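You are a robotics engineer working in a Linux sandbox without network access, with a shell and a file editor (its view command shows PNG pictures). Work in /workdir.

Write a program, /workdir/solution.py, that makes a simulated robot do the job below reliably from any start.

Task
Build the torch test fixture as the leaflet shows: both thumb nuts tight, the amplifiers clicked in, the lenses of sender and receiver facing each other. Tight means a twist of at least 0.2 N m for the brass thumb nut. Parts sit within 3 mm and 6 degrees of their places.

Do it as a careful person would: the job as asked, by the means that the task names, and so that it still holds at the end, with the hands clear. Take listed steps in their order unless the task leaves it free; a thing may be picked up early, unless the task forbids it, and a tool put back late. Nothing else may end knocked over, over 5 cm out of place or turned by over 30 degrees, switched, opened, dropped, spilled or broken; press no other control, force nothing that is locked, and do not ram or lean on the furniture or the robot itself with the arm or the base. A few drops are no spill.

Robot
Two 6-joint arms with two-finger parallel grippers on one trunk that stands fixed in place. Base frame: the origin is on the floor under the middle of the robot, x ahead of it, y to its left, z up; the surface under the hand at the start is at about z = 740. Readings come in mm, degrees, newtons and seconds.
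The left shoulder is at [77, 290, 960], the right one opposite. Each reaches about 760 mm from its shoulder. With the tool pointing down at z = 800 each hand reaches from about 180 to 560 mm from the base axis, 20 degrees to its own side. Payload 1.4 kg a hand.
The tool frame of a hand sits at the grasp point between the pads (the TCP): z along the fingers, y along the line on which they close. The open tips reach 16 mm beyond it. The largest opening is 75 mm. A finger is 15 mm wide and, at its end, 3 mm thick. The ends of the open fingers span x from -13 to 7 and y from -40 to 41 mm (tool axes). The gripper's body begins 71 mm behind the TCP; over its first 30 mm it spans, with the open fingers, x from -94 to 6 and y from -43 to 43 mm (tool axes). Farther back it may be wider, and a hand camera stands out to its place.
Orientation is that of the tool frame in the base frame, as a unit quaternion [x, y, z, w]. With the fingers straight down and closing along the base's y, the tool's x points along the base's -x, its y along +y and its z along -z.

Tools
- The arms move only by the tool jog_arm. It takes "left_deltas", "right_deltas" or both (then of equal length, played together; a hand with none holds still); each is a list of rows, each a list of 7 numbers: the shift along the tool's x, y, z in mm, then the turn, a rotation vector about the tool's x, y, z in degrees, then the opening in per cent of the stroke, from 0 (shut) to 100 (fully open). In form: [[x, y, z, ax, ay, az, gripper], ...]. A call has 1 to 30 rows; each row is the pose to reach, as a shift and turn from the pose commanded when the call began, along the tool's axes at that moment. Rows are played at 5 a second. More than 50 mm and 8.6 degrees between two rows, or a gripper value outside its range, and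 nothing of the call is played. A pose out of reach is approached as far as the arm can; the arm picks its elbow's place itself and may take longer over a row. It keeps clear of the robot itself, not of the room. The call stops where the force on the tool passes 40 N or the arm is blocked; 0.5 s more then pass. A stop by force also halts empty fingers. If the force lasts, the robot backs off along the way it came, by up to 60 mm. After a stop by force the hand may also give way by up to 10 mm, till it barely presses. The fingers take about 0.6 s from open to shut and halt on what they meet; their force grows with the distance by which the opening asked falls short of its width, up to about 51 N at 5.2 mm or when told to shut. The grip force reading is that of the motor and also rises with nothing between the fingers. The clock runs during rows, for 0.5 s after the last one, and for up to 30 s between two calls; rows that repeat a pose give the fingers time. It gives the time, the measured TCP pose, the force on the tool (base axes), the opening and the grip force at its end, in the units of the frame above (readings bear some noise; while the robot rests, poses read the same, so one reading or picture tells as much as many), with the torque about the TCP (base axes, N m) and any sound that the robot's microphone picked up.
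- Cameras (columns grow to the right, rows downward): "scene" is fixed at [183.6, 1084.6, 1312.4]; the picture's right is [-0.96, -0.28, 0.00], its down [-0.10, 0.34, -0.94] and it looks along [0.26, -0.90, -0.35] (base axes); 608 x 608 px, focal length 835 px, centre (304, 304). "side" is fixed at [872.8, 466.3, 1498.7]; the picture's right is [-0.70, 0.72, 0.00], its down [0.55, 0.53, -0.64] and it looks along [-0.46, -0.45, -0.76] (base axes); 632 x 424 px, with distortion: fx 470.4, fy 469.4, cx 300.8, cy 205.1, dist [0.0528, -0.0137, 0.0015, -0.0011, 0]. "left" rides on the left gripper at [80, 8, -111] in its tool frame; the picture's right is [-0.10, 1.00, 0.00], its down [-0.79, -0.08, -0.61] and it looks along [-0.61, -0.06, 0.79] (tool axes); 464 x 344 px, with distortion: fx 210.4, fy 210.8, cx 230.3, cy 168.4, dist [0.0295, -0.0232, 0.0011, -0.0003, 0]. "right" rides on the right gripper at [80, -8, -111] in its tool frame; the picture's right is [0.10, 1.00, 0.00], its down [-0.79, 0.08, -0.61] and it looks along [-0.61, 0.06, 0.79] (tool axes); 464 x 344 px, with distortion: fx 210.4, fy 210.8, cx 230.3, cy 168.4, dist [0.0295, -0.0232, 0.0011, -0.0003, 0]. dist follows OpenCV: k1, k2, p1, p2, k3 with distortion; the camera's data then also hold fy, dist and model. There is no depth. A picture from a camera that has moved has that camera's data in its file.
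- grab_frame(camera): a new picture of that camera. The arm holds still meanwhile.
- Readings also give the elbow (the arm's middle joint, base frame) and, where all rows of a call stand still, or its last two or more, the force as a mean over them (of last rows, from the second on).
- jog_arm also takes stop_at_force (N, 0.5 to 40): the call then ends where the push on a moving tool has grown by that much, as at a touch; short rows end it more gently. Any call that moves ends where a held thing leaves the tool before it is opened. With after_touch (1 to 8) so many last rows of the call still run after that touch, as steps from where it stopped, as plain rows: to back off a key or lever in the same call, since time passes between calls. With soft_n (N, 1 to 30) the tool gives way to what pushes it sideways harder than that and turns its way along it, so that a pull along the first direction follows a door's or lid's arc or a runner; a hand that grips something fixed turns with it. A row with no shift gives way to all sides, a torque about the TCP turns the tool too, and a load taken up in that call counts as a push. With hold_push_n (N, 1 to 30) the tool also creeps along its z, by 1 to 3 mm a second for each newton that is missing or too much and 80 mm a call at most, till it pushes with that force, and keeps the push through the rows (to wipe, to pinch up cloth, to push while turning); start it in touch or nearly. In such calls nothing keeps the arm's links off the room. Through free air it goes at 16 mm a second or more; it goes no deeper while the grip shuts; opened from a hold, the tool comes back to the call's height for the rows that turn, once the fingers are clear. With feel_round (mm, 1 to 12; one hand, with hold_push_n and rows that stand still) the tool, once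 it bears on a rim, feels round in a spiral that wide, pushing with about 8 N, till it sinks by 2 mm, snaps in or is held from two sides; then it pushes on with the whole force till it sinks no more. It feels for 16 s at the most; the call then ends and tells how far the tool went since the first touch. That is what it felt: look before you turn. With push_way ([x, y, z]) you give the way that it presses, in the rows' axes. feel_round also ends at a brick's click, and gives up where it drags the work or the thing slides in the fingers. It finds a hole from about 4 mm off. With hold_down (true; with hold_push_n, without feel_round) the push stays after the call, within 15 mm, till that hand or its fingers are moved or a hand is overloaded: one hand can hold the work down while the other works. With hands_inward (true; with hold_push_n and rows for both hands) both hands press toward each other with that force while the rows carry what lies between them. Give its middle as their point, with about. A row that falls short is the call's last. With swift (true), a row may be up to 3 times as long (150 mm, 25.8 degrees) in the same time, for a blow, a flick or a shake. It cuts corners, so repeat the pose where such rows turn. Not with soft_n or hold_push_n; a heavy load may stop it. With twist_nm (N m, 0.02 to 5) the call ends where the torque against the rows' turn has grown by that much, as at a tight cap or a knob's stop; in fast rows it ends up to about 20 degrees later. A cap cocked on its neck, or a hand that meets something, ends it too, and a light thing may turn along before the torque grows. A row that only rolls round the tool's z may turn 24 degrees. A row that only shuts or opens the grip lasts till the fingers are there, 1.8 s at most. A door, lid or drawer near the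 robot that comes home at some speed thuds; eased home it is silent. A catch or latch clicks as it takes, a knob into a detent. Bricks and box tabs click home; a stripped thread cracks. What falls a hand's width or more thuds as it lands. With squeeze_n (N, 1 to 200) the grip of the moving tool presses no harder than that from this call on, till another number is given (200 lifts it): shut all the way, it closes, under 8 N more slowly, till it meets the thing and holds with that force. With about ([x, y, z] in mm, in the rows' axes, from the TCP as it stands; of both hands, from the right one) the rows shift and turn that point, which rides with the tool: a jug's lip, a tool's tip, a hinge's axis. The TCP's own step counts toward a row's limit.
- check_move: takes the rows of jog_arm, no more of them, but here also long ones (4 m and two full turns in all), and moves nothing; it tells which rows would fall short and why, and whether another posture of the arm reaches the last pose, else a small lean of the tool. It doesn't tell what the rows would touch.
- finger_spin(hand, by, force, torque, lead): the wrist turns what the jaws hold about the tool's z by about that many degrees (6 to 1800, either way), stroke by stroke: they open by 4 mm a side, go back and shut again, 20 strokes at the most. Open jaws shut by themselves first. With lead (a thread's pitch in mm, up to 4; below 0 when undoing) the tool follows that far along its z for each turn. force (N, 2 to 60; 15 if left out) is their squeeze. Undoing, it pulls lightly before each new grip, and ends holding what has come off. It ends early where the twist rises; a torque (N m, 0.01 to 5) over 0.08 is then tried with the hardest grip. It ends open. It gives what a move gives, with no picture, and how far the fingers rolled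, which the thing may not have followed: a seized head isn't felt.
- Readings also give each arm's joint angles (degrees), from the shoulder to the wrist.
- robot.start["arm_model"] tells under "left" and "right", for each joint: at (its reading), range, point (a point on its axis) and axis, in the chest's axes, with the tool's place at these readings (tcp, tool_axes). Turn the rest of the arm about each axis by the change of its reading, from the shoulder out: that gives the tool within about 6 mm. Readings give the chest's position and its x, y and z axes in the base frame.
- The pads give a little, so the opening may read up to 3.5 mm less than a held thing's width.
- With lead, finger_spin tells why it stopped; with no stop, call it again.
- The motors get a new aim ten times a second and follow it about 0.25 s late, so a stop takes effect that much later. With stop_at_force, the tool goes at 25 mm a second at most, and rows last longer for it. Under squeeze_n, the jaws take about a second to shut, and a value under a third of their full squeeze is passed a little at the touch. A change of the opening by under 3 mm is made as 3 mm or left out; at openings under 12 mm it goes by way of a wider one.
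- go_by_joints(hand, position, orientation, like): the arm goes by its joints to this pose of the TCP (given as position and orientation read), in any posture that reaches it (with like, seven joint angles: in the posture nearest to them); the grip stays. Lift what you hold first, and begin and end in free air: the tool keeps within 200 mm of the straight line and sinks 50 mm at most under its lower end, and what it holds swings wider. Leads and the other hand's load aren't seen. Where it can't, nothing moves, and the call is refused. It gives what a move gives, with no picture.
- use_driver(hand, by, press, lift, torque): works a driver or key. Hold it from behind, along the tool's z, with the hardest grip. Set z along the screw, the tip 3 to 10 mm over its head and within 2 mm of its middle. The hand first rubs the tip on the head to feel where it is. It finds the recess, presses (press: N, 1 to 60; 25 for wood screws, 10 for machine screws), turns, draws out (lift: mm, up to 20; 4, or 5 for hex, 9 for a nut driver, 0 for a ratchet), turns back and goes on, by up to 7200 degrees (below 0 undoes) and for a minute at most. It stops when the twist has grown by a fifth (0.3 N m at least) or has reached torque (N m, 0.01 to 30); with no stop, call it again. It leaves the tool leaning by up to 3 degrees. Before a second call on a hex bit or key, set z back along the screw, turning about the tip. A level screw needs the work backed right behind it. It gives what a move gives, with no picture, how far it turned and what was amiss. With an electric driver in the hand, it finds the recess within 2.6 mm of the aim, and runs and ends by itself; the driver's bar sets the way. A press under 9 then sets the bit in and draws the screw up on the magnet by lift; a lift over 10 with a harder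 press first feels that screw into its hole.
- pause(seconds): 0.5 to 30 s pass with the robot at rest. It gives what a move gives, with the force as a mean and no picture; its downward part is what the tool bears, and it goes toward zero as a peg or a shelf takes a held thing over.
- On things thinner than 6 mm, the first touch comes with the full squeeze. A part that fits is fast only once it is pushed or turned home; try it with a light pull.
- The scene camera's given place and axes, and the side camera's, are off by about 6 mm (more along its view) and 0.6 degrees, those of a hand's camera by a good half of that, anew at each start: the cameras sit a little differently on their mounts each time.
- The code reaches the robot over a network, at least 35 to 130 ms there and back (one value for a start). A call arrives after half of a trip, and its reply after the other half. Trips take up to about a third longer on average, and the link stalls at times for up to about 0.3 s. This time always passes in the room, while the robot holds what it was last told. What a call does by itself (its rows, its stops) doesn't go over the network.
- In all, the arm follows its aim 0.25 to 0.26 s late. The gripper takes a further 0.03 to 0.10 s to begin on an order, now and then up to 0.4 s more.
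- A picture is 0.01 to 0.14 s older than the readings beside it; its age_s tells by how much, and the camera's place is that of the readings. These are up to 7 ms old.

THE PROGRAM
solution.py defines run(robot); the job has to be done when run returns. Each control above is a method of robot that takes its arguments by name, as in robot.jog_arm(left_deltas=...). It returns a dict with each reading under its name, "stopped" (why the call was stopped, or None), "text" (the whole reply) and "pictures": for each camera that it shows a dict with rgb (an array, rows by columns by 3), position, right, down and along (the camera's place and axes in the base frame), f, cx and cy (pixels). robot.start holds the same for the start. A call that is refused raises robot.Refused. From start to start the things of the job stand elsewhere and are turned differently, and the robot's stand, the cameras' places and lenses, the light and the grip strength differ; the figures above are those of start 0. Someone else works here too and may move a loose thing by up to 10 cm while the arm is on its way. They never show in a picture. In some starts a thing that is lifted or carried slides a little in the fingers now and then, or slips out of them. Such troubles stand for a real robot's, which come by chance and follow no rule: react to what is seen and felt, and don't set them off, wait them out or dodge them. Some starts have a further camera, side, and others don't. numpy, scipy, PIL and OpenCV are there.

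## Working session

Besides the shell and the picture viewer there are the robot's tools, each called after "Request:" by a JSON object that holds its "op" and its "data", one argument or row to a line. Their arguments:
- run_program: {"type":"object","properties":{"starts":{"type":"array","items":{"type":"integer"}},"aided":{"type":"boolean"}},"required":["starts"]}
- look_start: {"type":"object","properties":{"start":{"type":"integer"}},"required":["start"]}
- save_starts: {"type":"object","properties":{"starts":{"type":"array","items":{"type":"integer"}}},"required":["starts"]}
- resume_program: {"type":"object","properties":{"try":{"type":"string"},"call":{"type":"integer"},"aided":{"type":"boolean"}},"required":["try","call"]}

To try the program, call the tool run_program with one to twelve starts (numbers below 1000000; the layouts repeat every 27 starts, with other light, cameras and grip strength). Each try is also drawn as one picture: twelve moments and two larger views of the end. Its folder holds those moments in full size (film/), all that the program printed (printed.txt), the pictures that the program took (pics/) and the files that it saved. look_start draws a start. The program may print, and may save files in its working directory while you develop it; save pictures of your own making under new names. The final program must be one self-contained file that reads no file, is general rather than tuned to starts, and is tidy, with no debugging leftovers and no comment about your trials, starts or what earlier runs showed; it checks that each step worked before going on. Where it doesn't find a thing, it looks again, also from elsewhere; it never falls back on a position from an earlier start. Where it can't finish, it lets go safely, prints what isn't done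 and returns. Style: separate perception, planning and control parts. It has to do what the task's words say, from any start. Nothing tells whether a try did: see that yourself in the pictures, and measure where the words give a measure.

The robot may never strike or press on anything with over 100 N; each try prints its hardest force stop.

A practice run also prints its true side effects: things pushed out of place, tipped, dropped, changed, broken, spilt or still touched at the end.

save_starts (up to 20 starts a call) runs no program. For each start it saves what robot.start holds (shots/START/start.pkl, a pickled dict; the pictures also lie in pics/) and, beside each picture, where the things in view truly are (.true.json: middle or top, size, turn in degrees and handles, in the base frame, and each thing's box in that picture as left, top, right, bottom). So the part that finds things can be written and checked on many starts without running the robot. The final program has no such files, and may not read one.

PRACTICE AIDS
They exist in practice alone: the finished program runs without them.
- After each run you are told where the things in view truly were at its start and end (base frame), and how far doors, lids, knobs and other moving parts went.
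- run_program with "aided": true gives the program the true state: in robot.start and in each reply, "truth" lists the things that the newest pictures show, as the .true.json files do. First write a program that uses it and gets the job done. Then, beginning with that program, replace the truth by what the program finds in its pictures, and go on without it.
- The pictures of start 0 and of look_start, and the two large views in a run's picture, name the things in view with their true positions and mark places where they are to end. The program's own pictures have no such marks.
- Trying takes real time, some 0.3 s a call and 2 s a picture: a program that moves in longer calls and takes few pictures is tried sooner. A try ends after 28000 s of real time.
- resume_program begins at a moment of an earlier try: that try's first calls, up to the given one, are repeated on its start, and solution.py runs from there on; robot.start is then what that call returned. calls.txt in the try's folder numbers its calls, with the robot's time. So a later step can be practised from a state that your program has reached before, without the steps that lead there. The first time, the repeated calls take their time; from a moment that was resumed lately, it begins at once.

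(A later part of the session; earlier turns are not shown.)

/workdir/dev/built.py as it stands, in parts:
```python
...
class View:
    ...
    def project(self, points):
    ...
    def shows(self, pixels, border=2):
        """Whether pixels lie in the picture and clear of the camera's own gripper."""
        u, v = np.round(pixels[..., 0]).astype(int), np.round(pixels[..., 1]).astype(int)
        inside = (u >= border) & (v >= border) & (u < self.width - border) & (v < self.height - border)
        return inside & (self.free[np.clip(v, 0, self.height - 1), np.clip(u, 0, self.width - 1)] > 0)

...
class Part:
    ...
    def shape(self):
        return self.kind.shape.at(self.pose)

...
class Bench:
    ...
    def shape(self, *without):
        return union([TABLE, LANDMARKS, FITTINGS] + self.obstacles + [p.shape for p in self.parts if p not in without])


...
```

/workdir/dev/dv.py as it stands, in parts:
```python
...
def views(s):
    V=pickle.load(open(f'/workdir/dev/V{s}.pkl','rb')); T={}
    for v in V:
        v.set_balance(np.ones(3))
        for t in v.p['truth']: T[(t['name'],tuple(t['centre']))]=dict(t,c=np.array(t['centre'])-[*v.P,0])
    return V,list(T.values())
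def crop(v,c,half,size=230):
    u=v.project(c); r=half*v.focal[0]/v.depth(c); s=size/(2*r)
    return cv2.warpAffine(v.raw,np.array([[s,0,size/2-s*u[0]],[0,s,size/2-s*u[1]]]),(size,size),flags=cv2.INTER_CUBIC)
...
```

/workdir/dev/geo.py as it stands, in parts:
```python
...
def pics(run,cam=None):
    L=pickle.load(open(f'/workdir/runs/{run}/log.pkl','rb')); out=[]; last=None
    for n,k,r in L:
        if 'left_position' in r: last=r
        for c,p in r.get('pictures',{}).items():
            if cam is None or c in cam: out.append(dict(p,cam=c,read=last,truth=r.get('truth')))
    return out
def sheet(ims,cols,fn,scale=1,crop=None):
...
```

```bash
cd /workdir && cat dev/h0.py dev/e6.py dev/mock.py dev/mk.sh dev/lg.sh dev/load.py
```

```text
import pickle,time
np.set_printoptions(precision=2,suppress=True,linewidth=200)
LOG=open('log.txt','w',buffering=1)
def log(*a): print(*a,file=LOG)
KINDS={k.name:k for k in STOCK}
def truth_parts(W,robot):
    for t in robot.start['truth']:
        k=KINDS[t['name']]; c=np.array(t['centre'])-W.fixture[:3,3]
        R=np.eye(3) if k is PLATE else about(2,t['yaw']-90*(k is AMPLIFIER))@about(1,t['tilt'])
        p=Part(k,pose(c,R),doubt_of(2,3)); p.t=t; W.bench.parts.append(p)
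def setup(robot):
    W=Workplace(robot); pl=[t for t in robot.start['truth'] if t['name']=='nest plate'][0]['centre']
    log('fixture',W.fixture[:2,3],pl); F=W.fixture; W.fixture=pose((pl[0]+150,pl[1],0)); truth_parts(W,robot); W.fixture=F
    W.bench.obstacles+=[solid(False,(140+115*.5+8,0,740+115*.87),(4,200,115),'room',about(1,30))]
    V=W.survey(); log('survey',[(v.camera[0],v.located) for v in V],'t',W.arms[1].reply['time_s'])
    for a in W.arms: log(a.hand,'mount',(a.calibration.camera_in_tool-a.calibration.first_mount)[:3,3],'kin',a.calibration.values[24:27],'off',a.calibration.values[:6])
    return W,V
def refit(W,p,views,doubt):
    f=align(views,p.kind.shape,p.pose,doubt,W.bench.shape(p)); return f
def pick(W,p,goal):
    cost,(arm,tool,width,moves)=plan_pick(W.arms,W.bench,p,goal); log('plan',p.kind.name,p.position,round(cost,2),arm.hand,len(moves),'tilt',angle_between(tool[:3,2],-EZ))
    W.park(W.other(arm)); G=inverse(p.pose)@tool
    qf=arm.posture_for(tool,start=arm.calibration.rough_joints(tool)); arm.grip=min(width+FINGER_ROOM,75)
    W.travel(arm,arm.posture_for(shifted(tool,HOVER*EZ),free=LIGHT_JOINTS,weights=(1,1,1,.1,.1,.1),start=qf))
    v=W.eyes.look(arm.hand); f=refit(W,p,[v],doubt_of((2,2,.2),(.3,.3,3 if not p.kind.is_round else .01))); log(' hover fit',twist_between(p.pose,f.pose),round(f.share,2),v.located); p.pose=f.pose
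    tool=p.pose@G; arm.glide([arm.posture_for(tool,free=LIGHT_JOINTS,weights=(1,1,1,.3,.3,.3))],8); log(' at grasp',arm.error(tool))
    if np.abs(arm.error(tool)[:3]).max()>1.5: arm.glide([arm.posture_for(tool,free=LIGHT_JOINTS,weights=(1,1,1,.3,.3,.3))],8); log(' at grasp',arm.error(tool))
    t0=arm.tool; arm.set_grip(0); log(' closed',arm.opening,width,arm.reply[arm.hand+'_finger_force'],twist_between(t0,arm.tool))
    g=inverse(arm.tool)@p.pose; c=(g@G@pose((-1,0,0)))[:3,3]; g=shifted(g,(0,-c[1],0)); arm.held,arm.in_hand=p,g
    arm.glide([arm.posture_for(shifted(arm.tool,25*EZ),free=LIGHT_JOINTS,weights=(1,1,1,.1,.1,.1))],10)
    inhand(W,arm); return arm,moves
def inhand(W,arm,cams=None,sd=1.):
    p=arm.held; V=[W.eyes.look(c) for c in cams or [arm.hand]]; own=V[0]
    T=own.pose@inverse(arm.calibration.camera_in_tool); own.doubt=doubt_of(.02,.01)
    f=align(V,p.kind.shape,T@arm.in_hand,doubt_of((sd,.5,sd),(.7,3*sd,.7),T[:3,:3]),W.bench.shape(p)); g=inverse(T)@f.pose
    log(' in hand',twist_between(arm.in_hand,g),round(f.share,2),own.located,'sd',np.sqrt(np.diag(np.linalg.inv(f.information+np.eye(6)*.01)))[:3]); arm.in_hand=g; p.pose=arm.tool@g
    return V
def place_tool(W,arm,goal):
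    k=arm.held.kind; P=GraspPlanner([arm],k,W.bench.shape(arm.held),inverse(arm.in_hand)[None],np.array([arm.opening-4]),np.zeros(1)); s=P.spot(goal); t=s.tool(0,0); P.check(s)
    return s.tool(0,0) if np.isfinite(s.costs.min()) else t
def push_aim(arm,q,force,point):
    J=arm.calibration.jacobian(q,apply(arm.calibration.tool(q,0),point)); return np.degrees(J[:3].T)@np.array(force)/1000/STIFFNESS
def sounds(arm):
    return {k:v for k,v in arm.reply.items() if not k.startswith(('left_','right_','chest','left j','right j')) and k not in('text','pictures','time_s','stopped','truth')}
def lift(arm,h,free=LIGHT_JOINTS): arm.glide([arm.line(h*EZ,np.zeros(3),99,free)[-1]],10)
def insert(W,arm,seat,goal):
    p=arm.held; tool=place_tool(W,arm,goal); home=tool@arm.in_hand; top=shifted(tool,seat.travel*EZ); log(' place tilt',angle_between(tool[:3,2],-EZ))
    qf=arm.posture_for(top,start=arm.calibration.rough_joints(top)); W.travel(arm,arm.posture_for(shifted(top,9*EZ),free=LIGHT_JOINTS,weights=(1,1,1,.1,.1,.1),start=qf))
    inhand(W,arm,[arm.hand,'scene'],1.5)
    mouth=apply(inverse(home),home[:3,3]+p.kind.bottom*EZ); point=apply(arm.in_hand,mouth); M0=apply(home,mouth)
    def state(): return apply(arm.tool,point)-M0-seat.travel*EZ
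    top=shifted(home@inverse(arm.in_hand),seat.travel*EZ)
    if np.abs(arm.error(top,point)[3:]).max()>2: arm.glide([arm.posture_for(shifted(top,7*EZ),point)],8)
    for i,off in enumerate([(0,0)]+[1.8*np.array([np.cos(a),np.sin(a)]) for a in np.radians([0,180,60,240,120,300])]+[3.3*np.array([np.cos(a),np.sin(a)]) for a in np.radians(range(0,360,45))]):
        t=shifted(top,(*off,0)); slope=arm.calibration.jacobian(arm.q,apply(arm.tool,point))[:3,1]; slope/=slope[2]
        arm.glide([arm.posture_for(shifted(t,4*slope),point,LIGHT_JOINTS,(1,1,1,.15,.15,.5))],5)
        arm.trim(shifted(t,state()[2]*slope),point,.6,2); s0=state()
        arm.glide([arm.posture_for(shifted(t,-2*EZ),point,SHOULDER,(0,0,1,0,0,0))],2); s1=state()
        arm.work_down(np.tile(arm.q,(12,1)),2.5,point,np.linspace(1.5,3.5,12)); s2=state()
        log(f'  try {i} pred {(s0-slope*s0[2])[:2]} down {s1} worked {s2} rot {arm.error(top,point)[3:]}',sounds(arm))
        if s2[2]<-(2.5 if seat.travel>8 else 1.8) or (seat.kind is NUT): break
        arm.glide([arm.posture_for(shifted(arm.tool,4*EZ),point,SHOULDER,(0,0,1,0,0,0))],5)
    for k in range(4 if seat.kind is not NUT else 1):
        s=state(); left=seat.travel+s[2]
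        way=arm.line(-max(left,.5)*EZ,point,2.5) if seat.kind is not NUT else arm.q[None]; way=np.r_[way,np.tile(way[-1],(5,1))]
        arm.work_down(way,3+k,point,1.8); log('  lower',state(),'left',round(seat.travel+state()[2],2),sounds(arm))
        if s[2]-state()[2]<.5: break
    if seat.kind is AMPLIFIER:
        for F in (6,10,15,20,26,32):
            arm.work_down(np.tile(arm.q,(6,1)),F,point,1.); log('  push',F,state(),sounds(arm),arm.reply[arm.hand+'_contact_force'])
    arm.relax(); return home
def release(W,arm,home=None):
    p=arm.held; arm.set_grip(min(arm.opening+FINGER_ROOM+1.5,75)); arm.held=None
    if home is not None: p.pose=home
    lift(arm,HOVER); V=[W.eyes.look(c) for c in (arm.hand,'scene')]
    f=refit(W,p,V,doubt_of(2,2)); log(' released',twist_between(p.pose,f.pose),round(f.share,2),'truth',TRUTH(W,p,f.pose)); p.pose=f.pose
def TRUTH(W,p,X):
    T=[t for t in W.robot.last_truth if t['name']==p.kind.name]
    if not T: return None
    t=min(T,key=lambda t:np.linalg.norm(np.array(t['centre'])-W.F-X[:3,3])); return np.array(t['centre'])-W.F,t['yaw'],t['tilt']
def spin(W,arm,p,seat):
    arm.set_grip(40); arm.held=None; c=np.array(seat.centre,float)
    for stroke in range(26):
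        if stroke==0 or stroke%6==0:
            lift(arm,HOVER); V=[W.eyes.look(x) for x in (arm.hand,'scene')]; p.pose=pose(p.position); f=refit(W,p,V,doubt_of((1,1,3),2)); p.pose=pose((*c[:2],max(c[2],f.pose[2,3]))); log(' nut at',f.pose[:3,3]-c,round(f.share,2),TRUTH(W,p,f.pose))
            P=GraspPlanner([arm],NUT,W.bench.shape(p),NUT.grasps,NUT.widths-2,NUT.penalties); s=P.spot(p.pose); P.check(s); C=s.costs[0]; best=(0,)
            for g in range(C.shape[1]):
                for a in range(24):
                    n=0
                    while n<14 and np.isfinite(C[(a-n)%24,g]): n+=1
                    if n>1:
                        sc=n-np.mean(C[(a-np.arange(n))%24,g])*2
                        if sc>best[0]: best=(sc,g,a,n)
            _,g,a,n=best; yaws=np.linspace(a*15,(a-n+1)*15,(n-1)*3+1); log('  range',(n-1)*15,'tilt',angle_between(NUT.grasps[g][:3,2],-EZ))
            def way(): 
                T=p.pose@pose(rotation=about(2,yaws))@NUT.grasps[g]; return T,np.array([arm.calibration.joints(t,0) for t in T])
            T,Q=way(); W.travel(arm,arm.posture_for(shifted(T[0],20*EZ),free=LIGHT_JOINTS,weights=(1,1,1,.1,.1,.1),start=Q[0])); arm.glide([arm.posture_for(T[0],free=LIGHT_JOINTS)],8)
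        T,Q=way(); e0=arm.error(T[0]); arm.set_grip(0,squeeze_n=20); t0=arm.tool; st=''
        try:
            A=arm.leading(Q[1:])+np.array([arm.bearing(q,1.5,np.zeros(3)) for q in Q[1:]]); arm.play(np.r_[A,A[-1:]],twist_nm=.4)
        except Stopped as e: st=str(e)
        tw=twist_between(t0,arm.tool); e1=arm.error(T[-1]); mom=arm.reply[arm.hand+'_moment']; op=arm.opening
        W.eyes.look('scene'); log(f'  stroke {stroke} e0 {e0[:3]} turned {tw[3:]} e1 {e1} op {op} mom {mom}',TRUTH(W,p,p.pose),st,sounds(arm))
        if st: arm.aim=arm.q.copy()
        arm.set_grip(38); tr=TRUTH(W,p,p.pose)
        if tr: p.pose=pose((*c[:2],max(c[2],tr[0][2])))
        T,Q=way(); k=np.argmin(np.abs(Q-arm.q).max(1)); B=Q[:k+1][::-1]; A=arm.leading(B); arm.play(np.r_[A,A[-1:],B[-1:]])
        if st and stroke>0 and tr and tr[0][2]<c[2]+1.5: break
    arm.set_grip(38,squeeze_n=200); lift(arm,HOVER)
class Spy:
    def __init__(s,r): s.r=r; s.last_truth=r.start['truth']; s.start=r.start; s.Refused=r.Refused
    def __getattr__(s,n):
        def f(**k):
            r=getattr(s.r,n)(**k)
            if r.get('truth'): s.last_truth=r['truth']
            return r
        return f
def run(robot):
    import traceback
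    try: run1(Spy(robot))
    except Exception: log(traceback.format_exc()[-700:])
def run1(robot):
    W,V=setup(robot); W.robot=robot; pl=[t for t in robot.start['truth'] if t['name']=='nest plate'][0]['centre']; W.F=np.array([pl[0]+150,pl[1],0]); done={}
    for p in W.bench.parts:
        if p.t['tilt']>5:
            near=sorted([v for v in V if v.shows(v.project(p.position))],key=lambda v:np.linalg.norm(v.eye-p.position))[:5]
            H=[pose(p.position,about(2,p.t['yaw']-90*(p.kind is AMPLIFIER)+a)@about(1,sg*p.t['tilt'])) for a in (0,90) for sg in (1,-1)]
            f=max([align(near,p.kind.shape,h,doubt_of(1.5,6),W.bench.shape(p)) for h in H],key=lambda f:f.share); p.pose=f.pose; log('tilted',p.kind.name,p.t['tilt'],round(f.share,2))
    for seat in leaflet_steps():
        goal=seat.pose
        if seat.host in done: goal=shifted(goal,(apply(done[seat.host].pose,apply(inverse(done[seat.host].home),np.array(seat.centre)))-seat.centre)*(1,1,0))
        for attempt in range(4):
          try:
            C=[(plan_pick(W.arms,W.bench,p,goal)[0],i) for i,p in enumerate(W.bench.parts) if p.kind is seat.kind and not p.seat]
            if not C or not np.isfinite(min(C)[0]): log('NO PLAN',seat.name); break
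            p=W.bench.parts[min(C)[1]]; arm,moves=pick(W,p,goal)
            if len(moves)>1:
                tool=place_tool(W,arm,moves[0][2].pose); qf=arm.posture_for(tool,start=arm.calibration.rough_joints(tool))
                W.travel(arm,arm.posture_for(shifted(tool,15*EZ),free=LIGHT_JOINTS,weights=(1,1,1,.1,.1,.1),start=qf)); arm.glide([arm.posture_for(shifted(tool,-2*EZ),free=LIGHT_JOINTS,weights=(1,1,1,.2,.2,.2))],5); log(' staged',arm.error(tool)); release(W,arm,tool@arm.in_hand); continue
            home=insert(W,arm,seat,goal)
            if seat.kind is NUT: spin(W,arm,p,seat)
            else: release(W,arm,home)
            p.seat=seat; p.home=home; done[seat]=p; log('== done',seat.name,'t',arm.reply['time_s']); break
          except Stopped as e:
            log('STOPPED',e); arm=[a for a in W.arms if a.aim is None][0]; arm.aim=arm.q.copy(); arm.set_grip(70); arm.held=None; lift(arm,40); break
    for a in W.arms: W.park(a)
"""Kinematic stand-in for the robot: runs solution.py in /tmp/mock to catch crashes. usage: mock.py start"""
import sys,os,runpy,time,traceback
sys.path.insert(0,'/workdir/dev')
from p1 import *
import built
class Refused(Exception): pass
class Mock:
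    Refused=Refused
    def __init__(m,s):
        m.st=start(s); _,m.B,m.F=fake(s); m.B.obstacles=m.B.obstacles[:1]; m.t=0; m.calls=0; m.rng=np.random.default_rng(0)
        m.q={h:read_joints(h,m.st) for h in HANDS}; m.aim={h:m.q[h].copy() for h in HANDS}; m.op={h:75. for h in HANDS}; m.held={h:None for h in HANDS}
        m.mount={h:inverse(shifted(tool_at(m.q[h]),foot(h)))@View(m.st['pictures'][h]).given for h in HANDS}
        m.start=dict(m.st,truth=[p.t for p in m.B.parts])
    def tool(m,h): return inverse(m.F)@shifted(tool_at(m.q[h]+[.5,-.7,.6,1,-1,.5]),foot(h))
    def reply(m):
        r=dict(time_s=m.t,stopped=None,text='',pictures={}); m.calls+=1
        for h in HANDS:
            q=m.q[h]; P,_,T=chain(q); s=-HANDS[h]
            r.update({h+'_position':(T[:3,3]+foot(h)).tolist(),h+'_orientation':Rotation.from_matrix(T[:3,:3]).as_quat().tolist(),h+'_elbow':(P[2]+foot(h)).tolist(),h+'_opening':m.op[h],h+'_finger_force':50.*bool(m.held[h]),h+'_contact_force':[0,0,0],h+'_moment':[0,0,0],h+'_joint angles':[s*q[0],q[1],0,q[2],q[3],90+s*q[4],s*q[5]]})
        return r
    def step(m,h,aim,grip):
        d=drag(m.q[h]); m.aim[h]=aim; e=aim-m.q[h]; m.q[h]=m.q[h]+np.sign(e)*np.maximum(np.abs(e)-d,0)*[1,1,1,.45,.45,.45]; T=m.tool(h)
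        if m.held[h] and grip>m.op[h]+1:
            p=m.held[h][0]; m.held[h]=None; R=p.pose[:3,:3]; k=np.argmax(np.abs(R[2])); p.pose=pose(p.position,swing(R[:,k]*np.sign(R[2,k]),EZ)@R)
        if not m.held[h]:
            if grip<m.op[h]-3:
                for p in m.B.parts:
                    y=np.linspace(-m.op[h]/2,m.op[h]/2,151); inside=np.any([p.shape.distance(apply(T,np.c_[0*y+x,y,0*y+z]))<0 for x in (-4,2) for z in (4,13)],0)
                    if inside.any():
                        w=np.ptp(y[inside]) if inside.mean()<.98 else 30
                        if grip<w: m.held[h]=(p,shifted(inverse(T)@p.pose,(0,-(y[inside].max()+y[inside].min())/2,0))); grip=w
                        break
            m.op[h]=grip
        if m.held[h]: m.held[h][0].pose=T@m.held[h][1]
    def jog_arm(m,**k):
        for h in HANDS:
            if h+'_deltas' in k:
                R=np.array(k[h+'_deltas']); T0=tool_at(m.aim[h]); D=pose(R[:,:3],turn(R[:,3:6])); P=np.r_[[pose()],D]; S=twist_between(P[:-1],P[1:]); f=3 if k.get('swift') else 1
                if len(R)>30 or np.linalg.norm(S[:,:3],axis=1).max()>50*f or np.linalg.norm(S[:,3:],axis=1).max()>8.6*f: raise Refused('row')
                for d,g in list(zip(D,R[:,6]))+[(D[-1],R[-1,6])]*2: m.step(h,joints_for(T0@d),g*.75)
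        m.t+=len(R)*.2+.6; return m.reply()
    def pause(m,seconds): m.t+=seconds; return m.reply()
    def go_by_joints(m,hand,position,orientation,like=None):
        m.step(hand,joints_for(pose(position-foot(hand),Rotation.from_quat(orientation).as_matrix())),m.op[hand]); m.t+=3; return m.reply()
    def grab_frame(m,camera):
        p=dict(m.st['pictures'][camera]); v=View(p)
        if camera in HANDS:
            G=shifted(tool_at(m.q[camera]),foot(camera))@m.mount[camera]; p.update(position=G[:3,3],right=G[:3,0],down=G[:3,1],along=G[:3,2]); v.pose=m.tool(camera)@m.mount[camera]
        else: v.pose=inverse(m.F)@v.given
        S=m.B.shape(); px=np.mgrid[:v.height,:v.width][::-1].reshape(2,-1).T.astype(float); rays=v.rays(px)
        i=np.concatenate([S.cast(v.eye,r)[1] for r in np.array_split(rays,8)]); C=np.array(list(COLOURS.values()),float); C[0]=90
        im=np.where(i[:,None]>=0,C[S.material[i]],150).reshape(v.height,v.width,3)
        for h in HANDS:
            c=apply(m.tool(h),gripper_balls(h,m.op[h]))
            for k in range(3):
                for sel in ((PIECES==k)&(gripper_balls(h,0)[:,2]>-25),(PIECES==k)&(gripper_balls(h,0)[:,2]<-15)):
                    if sel.any(): a=silhouette(v,c[sel],RADII[sel],0)[...,None]/255; im=im*(1-a)+30*a
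        p['rgb']=np.clip(cv2.GaussianBlur(im,(0,0),.7)+m.rng.normal(size=im.shape)*2,0,255).astype(np.uint8); m.calls+=1
        return dict(pictures={camera:p})
if __name__=='__main__':
    os.makedirs('/tmp/mock',exist_ok=True); os.chdir('/tmp/mock'); m=Mock(int(sys.argv[1])); t=time.time()
    try: runpy.run_path('/workdir/solution.py')['run'](m)
    except Exception: print(traceback.format_exc()[-900:])
    print('mock time',round(m.t),'calls',m.calls,'wall',round(time.time()-t))
#!/bin/bash
# mk.sh file... : solution.py = src + extra dev files
cd /workdir; for f in src/*.py "$@"; do cat $f; echo; echo; done | sed -e :a -e '/^\n*$/{$d;N;ba' -e '}' > solution.py; python3 -m py_compile solution.py && wc -l solution.py
#!/bin/bash
sed 's/np.True_/1/g; s/np.False_/0/g; s/np.float64//g; s/array//g; s/  */ /g; s/\[ /[/g; s/ \]/]/g; s/ {}//; s/999999*[0-9]//g; s/000000*[0-9]//g' "$@"
import glob,sys,types
src=''.join(open(f).read()+'\n\n' for f in sorted(glob.glob('/workdir/src/*.py')))
open('/workdir/dev/built.py','w').write(src)
sys.path.insert(0,'/workdir/dev')
from built import *
from geo import pics,sheet,start,pickle,json
def overlay(v,E,s=3,col=(255,0,255),im=None):
    if im is None: im=cv2.resize(v.raw,None,fx=s,fy=s,interpolation=cv2.INTER_CUBIC)
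    P=E.points if hasattr(E,'points') else E
    for u in v.project(P): cv2.circle(im,tuple(np.round(((u+.5)*s-.5)*16).astype(int).tolist()),12,col,-1,cv2.LINE_AA,4)
    return im
```

```bash
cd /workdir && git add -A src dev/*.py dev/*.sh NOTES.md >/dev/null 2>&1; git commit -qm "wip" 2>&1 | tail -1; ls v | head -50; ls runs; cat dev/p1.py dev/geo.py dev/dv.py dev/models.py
```

```text
bash: line 91: git: command not found
0.png
1.png
a.png
b.png
003_start12
004_start6
005_start6
006_start3
006_start4
006_start5
007_start5
008_start1
008_start11
008_start12
008_start19
008_start6
008_start7
009_start3
009_start5
010_start3
010_start5
011_start5
012_start3
012_start5
013_start3
014_start10
014_start5
015_start10
015_start5
016_start11
016_start3
from load import *
import glob,time,types
KINDS={k.name:k for k in STOCK}
def truth(s):
    seen={}
    for f in sorted(glob.glob(f'/workdir/shots/{s}/pics/*.true.json')):
        for t in json.load(open(f))['things']: seen[(t['name'],tuple(t['centre']))]=t
    return list(seen.values())
def fake(s):
    T=truth(s); pl=[t for t in T if t['name']=='nest plate'][0]['centre']; F=pose((pl[0]+150,pl[1],0))
    rb=types.SimpleNamespace(start=start(s)); arms=[Arm(rb,h,F) for h in HANDS]; B=Bench(); rng=np.random.default_rng(s)
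    for t in T:
        k=KINDS[t['name']]; c=np.array(t['centre'])-F[:3,3]
        if k is PLATE: R=np.eye(3)
        elif k is AMPLIFIER: R=about(2,t['yaw']-90)@about(1,t['tilt']*rng.choice([-1,1]))
        elif k in(SENDER,RECEIVER) and 80<t['tilt']<100: R=about(2,t['yaw'])@(about(0,90*rng.choice([-1,1])) if t['foot_top_z'][1]-t['foot_top_z'][0]<28 else about(1,-90))
        else: R=about(2,t['yaw'])@about(1,t['tilt'])
        p=Part(k,pose(c,R),doubt_of(1,1)); low=p.shape.lowest()
        if low<740: p.pose=shifted(p.pose,(0,0,740-low))
        p.t=t; B.parts.append(p)
    B.obstacles=[box(65-F[0,3],-F[1,3],200,880,700,855,'room'),solid(False,(150+115*.5+8,0,740+115*.87),(4,165,115),'room',about(1,30))]
    return arms,B,F
GO=[(BUFFER,(x,y,772),0) for x,y in SHORT_STUDS+LONG_STUDS]+[(PLATE,(15,40,786),0)]+[(NUT,(x,y,799),0) for x,y in LONG_STUDS]+[(AMPLIFIER,(x,y,775.5),0) for x,y in SLOTS]+[(NEST,(15,12,793),0),(HOLDER,(15,68,814),0),(GAUGE,(15,68,836),0)]+[(POST,(x,y,795),0) for x,y in SOCKETS]+[(SENDER,(*SOCKETS[0],828),0),(RECEIVER,(*SOCKETS[1],828),180)]
def work(s):
    arms,B,F=fake(s); o=f'{s:2d} {F[0,3]:.0f},{F[1,3]:4.0f} '; t0=time.time()
    for k,c,yaw in GO:
        g=pose(c,about(2,yaw)); R=[(plan_pick(arms,B,p,g),p) for p in B.parts if p.kind is k and not p.seat]
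        if not R: o+=' ?'; continue
        (cost,pl),p=min(R,key=lambda r:r[0][0])
        if pl is None: o+=f" [{k.name.split()[-1][:4]} FAIL T{p.t['tilt']} {p.position[:2].round()}]"
        else:
            h,gr,sp=pl[3][-1]; tl=angle_between(sp.tool(h,gr)[:3,2],-EZ); o+=f" {k.name.split()[-1][:2]}{len(pl[3]) if len(pl[3])>1 else ''}{'w' if k is PLATE and pl[2]<40 else ''}:{tl:.0f}"
        p.pose=g; p.seat=1
    return o+f' t={time.time()-t0:.0f}'
if __name__=='__main__':
    import multiprocessing as mp,sys
    print('\n'.join(mp.Pool(2).map(work,[int(a) for a in sys.argv[1:]] or range(27))))
import numpy as np, cv2, pickle, json
np.set_printoptions(precision=1,suppress=True,linewidth=200)
def Rcam(p): return np.stack([p['right'],p['down'],p['along']],1).astype(float)
def Kd(p): return np.array([[p['f'],0,p['cx']],[0,p.get('fy',p['f']),p['cy']],[0,0,1.]]),np.array(p.get('dist',np.zeros(5)),float)
def ray(p,uv):
    K,d=Kd(p); n=cv2.undistortPoints(np.array(uv,float).reshape(-1,1,2),K,d).reshape(-1,2)
    return np.c_[n,np.ones(len(n))]@Rcam(p).T
def hit(p,uv,z):
    r=ray(p,uv); o=np.array(p['position']); return o+r*((z-o[2])/r[:,2])[:,None]
def proj(p,X):
    K,d=Kd(p); c=(np.array(X,float).reshape(-1,3)-p['position'])@Rcam(p)
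    return cv2.projectPoints(c,np.zeros(3),np.zeros(3),K,d)[0].reshape(-1,2)
def start(s): return pickle.load(open(f'/workdir/shots/{s}/start.pkl','rb'))
def pics(run,cam=None):
    L=pickle.load(open(f'/workdir/runs/{run}/log.pkl','rb')); out=[]; last=None
    for n,k,r in L:
        if 'left_position' in r: last=r
        for c,p in r.get('pictures',{}).items():
            if cam is None or c in cam: out.append(dict(p,cam=c,read=last,truth=r.get('truth')))
    return out
def sheet(ims,cols,fn,scale=1,crop=None):
    ims=[i['rgb'] if isinstance(i,dict) else i for i in ims]
    if crop: ims=[i[crop[1]:crop[3],crop[0]:crop[2]] for i in ims]
    if scale!=1: ims=[cv2.resize(i,None,fx=scale,fy=scale,interpolation=cv2.INTER_CUBIC if scale>1 else cv2.INTER_AREA) for i in ims]
    h=max(i.shape[0] for i in ims); w=max(i.shape[1] for i in ims); rows=-(-len(ims)//cols)
    W=np.zeros((rows*h,cols*w,3),np.uint8)
    for k,i in enumerate(ims):
        i=np.ascontiguousarray(i if i.ndim==3 else np.dstack([i]*3)).astype(np.uint8).copy(); cv2.putText(i,str(k),(2,12),0,0.45,(255,0,255),1)
        W[k//cols*h:k//cols*h+i.shape[0],k%cols*w:k%cols*w+i.shape[1]]=i
    cv2.imwrite('/workdir/v/'+fn+'.png',W[...,::-1])
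from load import *
def views(s):
    V=pickle.load(open(f'/workdir/dev/V{s}.pkl','rb')); T={}
    for v in V:
        v.set_balance(np.ones(3))
        for t in v.p['truth']: T[(t['name'],tuple(t['centre']))]=dict(t,c=np.array(t['centre'])-[*v.P,0])
    return V,list(T.values())
def crop(v,c,half,size=230):
    u=v.project(c); r=half*v.focal[0]/v.depth(c); s=size/(2*r)
    return cv2.warpAffine(v.raw,np.array([[s,0,size/2-s*u[0]],[0,s,size/2-s*u[1]]]),(size,size),flags=cv2.INTER_CUBIC)
def show(v,S,X,others=None,half=30,size=190):
    c=X[:3,3]; im=crop(v,c,half,size); u=v.project(c); r=half*v.focal[0]/v.depth(c); s=size/(2*r)
    if v.image is None: v.set_balance(v.balance)
    E=match_edges(v,visible_edges(v,S.at(X),others,2.),2)
    for p,w in zip(v.project(E.points),E.weight): cv2.circle(im,tuple(np.round(((p-u)*s+size/2)*16).astype(int).tolist()),14,(255,0,255) if w>.5 else (0,255,255),-1,cv2.LINE_AA,4)
    return im
from load import *
def lens(d,l,z,a): return solid(True,(a+l/2,0,z),(d/2,d/2,l/2),'black',about(1,90.))
M={
 'buffer':(dict(d=16,h=10,b=7),lambda d,h,b:cylinder(0,0,d,-h,h,'red')+cylinder(0,0,b,-h-.02,h+.02,'hole')),
 'brass thumb nut':(dict(d=26,t=9,z=-3,u=16,l=-9,b=6),lambda d,t,z,u,l,b:cylinder(0,0,d,z,t,'brass')+cylinder(0,0,u,l,z,'brass')+cylinder(0,0,b,l-.02,t+.02,'hole')),
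 'fibre amplifier':(dict(l=40,w=14,h=13.5),lambda l,w,h:box(0,0,l,w,-h,h,'yellow')),
 'head nest':(dict(d=50,t=14,z=-6,u=27,l=-14),lambda d,t,z,u,l:cylinder(0,0,d,z,t,'blue')+cylinder(0,0,u,l,z,'blue')),
 'barrel holder':(dict(d=42,t=36,z=-28,u=33,l=-36,b=34),lambda d,t,z,u,l,b:cylinder(0,0,d,z,t,'white')+cylinder(0,0,u,l,z,'white')+cylinder(0,0,b,z,t+.02,'bore')),
 'setting gauge':(dict(d=33,l=-46,z=24,u=22,t=46),lambda d,l,z,u,t:cylinder(0,0,d,l,z,'steel')+cylinder(0,0,u,z,t,'green')),
 'acrylic post':(dict(w=18,h=33),lambda w,h:box(0,0,w,w,-h,h,'glass')),
 'beam sender':(dict(w=25,h=13,d=10,l=7,z=6),lambda w,h,d,l,z:box(0,0,w,w,-h,h,'orange')+lens(d,l,z,w/2)),
 'beam receiver':(dict(w=25,h=13,d=10,l=7,z=6),lambda w,h,d,l,z:box(0,0,w,w,-h,h,'green')+lens(d,l,z,w/2)),
}
```

View /workdir/start0/pics/000_scene.png

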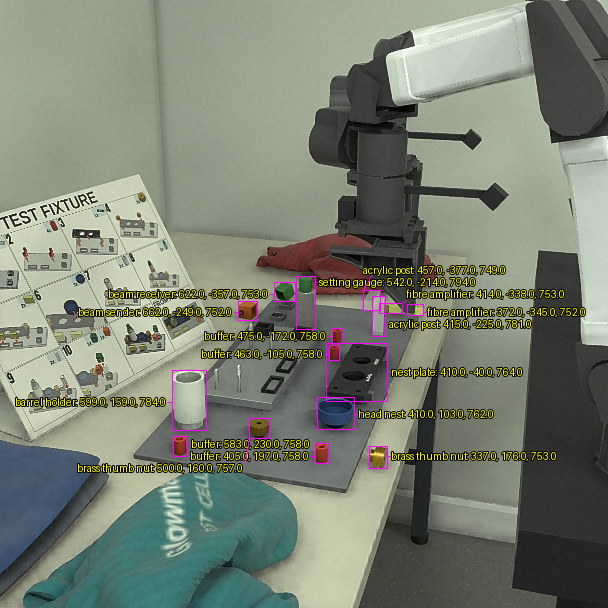

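```bash
cd /workdir && mkdir -p bak && cp -r src bak/src_0615 && python3 - <<'E'
import json,glob
for s in (0,1,2,3,4,5):
    T={}
    for f in sorted(glob.glob(f'shots/{s}/pics/*.true.json')):
        for t in json.load(open(f))['things']: T[(t['name'],tuple(t['centre']))]=t
    for t in T.values():
        if 'ampl' in t['name']: print(s,{k:v for k,v in t.items() if k not in('name','box')})
E
ls runs/003_start12 runs/004_start6 runs/005_start6 runs/016_start11 | head -60; ls runs/016_start11/pics | wc -l
```

```text
0 {'centre': [414.0, -338.0, 753.0], 'size': [40.0, 14.0, 27.0], 'yaw': 130.0, 'tilt': 80, 'foot_top_z': [740.0, 766.0]}
0 {'centre': [372.0, -345.0, 752.0], 'size': [40.0, 14.0, 27.0], 'yaw': -71.0, 'tilt': 94, 'foot_top_z': [740.0, 764.0]}
1 {'centre': [554.0, -342.0, 755.0], 'size': [40.0, 14.0, 27.0], 'yaw': -101.0, 'tilt': 90, 'foot_top_z': [748.0, 762.0]}
1 {'centre': [345.0, -295.0, 752.0], 'size': [40.0, 14.0, 27.0], 'yaw': 172.0, 'tilt': 88, 'foot_top_z': [740.0, 763.0]}
2 {'centre': [558.0, -264.0, 751.0], 'size': [40.0, 14.0, 27.0], 'yaw': -76.0, 'tilt': 72, 'foot_top_z': [740.0, 762.0]}
2 {'centre': [247.0, -276.0, 751.0], 'size': [40.0, 14.0, 27.0], 'yaw': 98.0, 'tilt': 73, 'foot_top_z': [740.0, 763.0]}
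3 {'centre': [304.0, -272.0, 754.0], 'size': [40.0, 14.0, 27.0], 'yaw': -163.0, 'tilt': 95, 'foot_top_z': [740.0, 767.0]}
3 {'centre': [487.0, -306.0, 755.0], 'size': [40.0, 14.0, 27.0], 'yaw': 156.0, 'tilt': 90, 'foot_top_z': [748.0, 762.0]}
4 {'centre': [247.0, -45.0, 752.0], 'size': [40.0, 14.0, 27.0], 'yaw': 132.0, 'tilt': 81, 'foot_top_z': [740.0, 764.0]}
4 {'centre': [374.0, 58.0, 755.0], 'size': [40.0, 14.0, 27.0], 'yaw': 110.0, 'tilt': 90, 'foot_top_z': [748.0, 762.0]}
5 {'centre': [319.0, -115.0, 755.0], 'size': [40.0, 14.0, 27.0], 'yaw': 124.0, 'tilt': 90, 'foot_top_z': [748.0, 762.0]}
5 {'centre': [322.0, 41.0, 755.0], 'size': [40.0, 14.0, 27.0], 'yaw': -88.0, 'tilt': 90, 'foot_top_z': [748.0, 762.0]}
runs/003_start12:
pics

runs/004_start6:
calls.txt
film
film.png
log.pkl
pics
printed.txt
solution.py

runs/005_start6:
calls.txt
film
film.png
log.pkl
pics
printed.txt
solution.py

runs/016_start11:
calls.txt
film
film.png
log.txt
pics
printed.txt
solution.py
352
```

```bash
cd /workdir && dev/lg.sh runs/016_start11/log.txt | grep -n -A26 "plan fibre" | cut -c1-200 | head -70
```

```text
168:plan fibre amplifier [-139.78 -307.23 752.51] 5.41 right 2 tilt 11.016362944725955
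169- hover fit [-0.02 -3.16 -0.1 0.03 -0.01 1.8] 0.58 True
170- at grasp [-1.99 -0.01 -0.54 0.71 0.93 -0.28]
171- at grasp [-1.47 -0.43 -0.52 0.72 0.81 0.1]
172- closed 39.1 40 51.9 [-0.15 -0.04 -0.08 0.03 0. -0.02]
173- in hand [0.25 0.03 0.67 -0.28 0.29 0.52] 0.4 True sd [0.53 1.09 1.13]
174- staged [1.87 -1.98 -2.64 0.09 0.97 -0.03]
175- released [-1.98 0.64 0.27 1.72 1.06 -0.05] 0.74 truth (([-132., -118., 755.]), -171.0, 90)
176:plan fibre amplifier [-131.98 -119.36 755.27] 3.38 right 1 tilt 33.133808358560756
177- hover fit [0.21 0.08 -0.03 -0.02 -0. -0.58] 0.79 True
178- at grasp [-1.21 -2.67 -1.12 0.17 1.11 -0.45]
179- at grasp [0.29 -0.51 -0.82 0.93 0.67 -0.56]
180- closed 39.1 40 52.0 [0.19 0.14 0.21 -0.02 -0.18 0.01]
181- in hand [-1.16 -0.08 0.28 -0.02 -1.36 0.01] 0.64 True sd [0.46 1.04 2.3]
182- place tilt 52.55384474075009
183- in hand [0.73 -0.02 -1.6 0.02 3.97 -0.05] 0.56 True sd [1.17 0.36 0.69]
184- try 0 pred [0.09 0.59] down [0.65 0.28 0.05] worked [-0.26 -0.48 -4.68] rot [0.11 0.17 -0.24] {'truth': [{'name': 'buffer', 'centre': [458.0, 26.0, 772.0], 'size': [16.0, 16.0, 20.0], 'yaw': -63.
185- lower [-1.06 -0.34 -5.27] left 0.73 {'truth': [{'name': 'buffer', 'centre': [458.0, 26.0, 772.0], 'size': [16.0, 16.0, 20.0], 'yaw': -63.0, 'tilt': 0, 'foot_top_z': [762.0, 782.0]}, {'name': 'buf
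186- lower [-1.18 0. -5.91] left 0.09 {'truth': [{'name': 'buffer', 'centre': [458.0, 26.0, 772.0], 'size': [16.0, 16.0, 20.0], 'yaw': -63.0, 'tilt': 0, 'foot_top_z': [762.0, 782.0]}, {'name': 'buffer
187- lower [-1.31 0.01 -6.32] left -0.32 {'truth': [{'name': 'buffer', 'centre': [458.0, 26.0, 772.0], 'size': [16.0, 16.0, 20.0], 'yaw': -63.0, 'tilt': 0, 'foot_top_z': [762.0, 782.0]}, {'name': 'buf
188- push 6 [-1.41 0.52 -6.5] {'truth': [{'name': 'buffer', 'centre': [458.0, 26.0, 772.0], 'size': [16.0, 16.0, 20.0], 'yaw': -63.0, 'tilt': 0, 'foot_top_z': [762.0, 782.0]}, {'name': 'buffer', 'cent
189- push 10 [-2.6 0.32 -8.25] {'truth': [{'name': 'buffer', 'centre': [458.0, 26.0, 772.0], 'size': [16.0, 16.0, 20.0], 'yaw': -63.0, 'tilt': 0, 'foot_top_z': [762.0, 782.0]}, {'name': 'buffer', 'cen
190- push 15 [-3.36 -1.1 -10.8] {'heard': 'snap', 'truth': [{'name': 'buffer', 'centre': [458.0, 26.0, 772.0], 'size': [16.0, 16.0, 20.0], 'yaw': -63.0, 'tilt': 0, 'foot_top_z': [762.0, 782.0]}, {'nam
191- push 20 [-5.42 -2.13 -13.72] {'truth': [{'name': 'buffer', 'centre': [458.0, 26.0, 772.0], 'size': [16.0, 16.0, 20.0], 'yaw': -63.0, 'tilt': 0, 'foot_top_z': [762.0, 782.0]}, {'name': 'buffer', '
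192-STOPPED stopped in row 8 (right hand): the arm was blocked; the commanded pose is now the measured one
193:plan fibre amplifier [-43.09 16.23 774.87] 2.02 left 1 tilt 0.652814728475591
194- hover fit [1.47 -0.76 -0.03 0. -0.01 -0.65] 0.79 True
195- at grasp [1.95 1.64 -2.37 -1.57 2.35 0.91]
196- at grasp [4.27 0.25 0.17 -2.58 2.55 0.64]
197- closed 39.1 40 51.9 [-0.52 -2.34 -0.01 -0.55 0.11 -0.05]
198-STOPPED stopped in row 6 (left hand): the held thing left the tool; the commanded pose is now the measured one
199-plan head nest [-211.09 -137.5 759.98] 2.6 left 1 tilt 3.2985900852451464
200- hover fit [-2.32 0.42 -0.03 0.01 -0.01 0.] 0.69 True
201- at grasp [-0.3 0.48 0.66 -0.07 0.73 0.41]
202- closed 48.8 50 52.3 [-0.49 0.17 0.22 0.06 0.07 -0.02]
203- in hand [1. 0.1 0.41 0.04 -1.69 0.02] 0.65 True sd [1.34 1.15 0.75]
204- place tilt 31.011836447294343
205- in hand [1.48 0.17 0.66 0.07 8.34 0.03] 0.67 True sd [0.33 0.32 0.4]
206- try 0 pred [-0.69 -0.82] down [-0.47 -0.55 -0.1] worked [-1.03 -0.96 -2.52] rot [-0.08 0.52 -0.26] {'stops so far': 1, 'truth': [{'name': 'buffer', 'centre': [458.0, 26.0, 772.0], 'size': [16.0, 
207- lower [-0.64 -1. -3.65] left 7.35 {'stops so far': 1, 'truth': [{'name': 'buffer', 'centre': [458.0, 26.0, 772.0], 'size': [16.0, 16.0, 20.0], 'yaw': -63.0, 'tilt': 0, 'foot_top_z': [762.0, 782.0
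208- lower [-0.8 -1.14 -3.97] left 7.03 {'stops so far': 1, 'truth': [{'name': 'buffer', 'centre': [458.0, 26.0, 772.0], 'size': [16.0, 16.0, 20.0], 'yaw': -63.0, 'tilt': 0, 'foot_top_z': [762.0, 782.
209- released [-1.26 0.27 0.54 2.06 -0.09 -0.] 0.81 truth (([15., 14., 792.]), 78.0, 0)
210-== done head nest t 1809.8
211-plan barrel holder [43. 267. 784.] 1.52 left 1 tilt 0.0
212- hover fit [0.47 -0.1 0.05 -0.06 -0.05 0.] 0.63 True
213- at grasp [0.47 -0.06 1.33 -0.07 -0.07 0.13]
214- closed 40.9 42 51.8 [0.19 0.27 -0.13 -0.01 -0.05 0.07]
215- in hand [-0.26 -0.18 -0.47 -0.21 1.21 0.] 0.68 True sd [0.84 0.18 0.86]
216- place tilt 1.2109094254932642
217- in hand [0.96 -0.09 -1.27 -0.56 -1.3 -0.] 0.58 True sd [0.22 0.43 0.45]
218- try 0 pred [-0.02 -0.79] down [-2.02 -1.22 -3.93] worked [-2.74 -0.97 -11.62] rot [-0.29 0.74 -0.27] {'stops so far': 1, 'truth': [{'name': 'buffer', 'centre': [458.0, 26.0, 772.0], 'size': [16.0
219- lower [-2.6 -1.13 -12.59] left -0.59 {'stops so far': 1, 'truth': [{'name': 'buffer', 'centre': [458.0, 26.0, 772.0], 'size': [16.0, 16.0, 20.0], 'yaw': -63.0, 'tilt': 0, 'foot_top_z': [762.0, 78
```

```bash
cd /workdir/dev && export OMP_NUM_THREADS=1 && python3 - <<'E'
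from geo import *
P=pics('005_start6'); print(len(P),[p['cam'][0] for p in P])
sheet(P[:24],6,'0',0.5)
E
```

```text
11 ['s', 'r', 'l', 's', 'l', 'l', 'l', 'l', 'l', 'l', 's']
```

View /workdir/v/0.png

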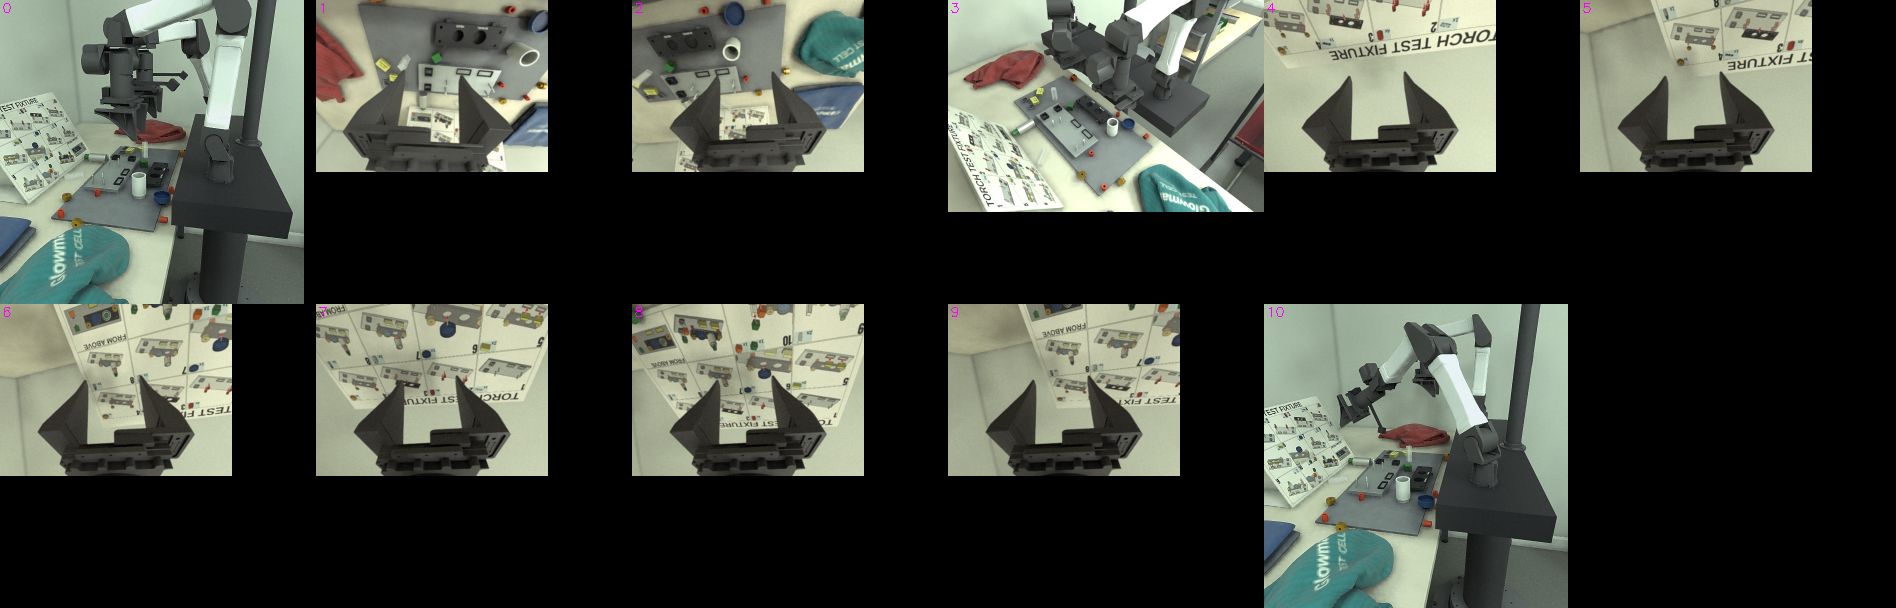

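```bash
cd /workdir/dev && export OMP_NUM_THREADS=1 && python3 - <<'E'
from dv import *
P=pics('005_start6')
a=[cv2.resize(P[i]['rgb'][:230,60:][::-1,::-1],None,fx=2.2,fy=2.2,interpolation=cv2.INTER_CUBIC) for i in (7,8)]
top=np.hstack(a)
ims=[]
for s in (1,6,11):
    V,T=views(s)
    for t in T:
        if 'ampl' in t['name']:
            vs=sorted([v for v in V if v.shows(v.project(t['c']),15)],key=lambda v:np.linalg.norm(v.eye-t['c']))[:3]
            ims+=[crop(v,t['c'],30,197) for v in vs]
    del V
rows=[np.hstack(ims[i:i+9]) for i in (0,9)]
W=np.zeros((top.shape[0]+394,max(top.shape[1],1773),3),np.uint8); W[:top.shape[0],:top.shape[1]]=top; W[top.shape[0]:,:1773]=np.vstack(rows)
cv2.imwrite('/workdir/v/0.png',W[...,::-1])
E
```

```text
(no output)
```

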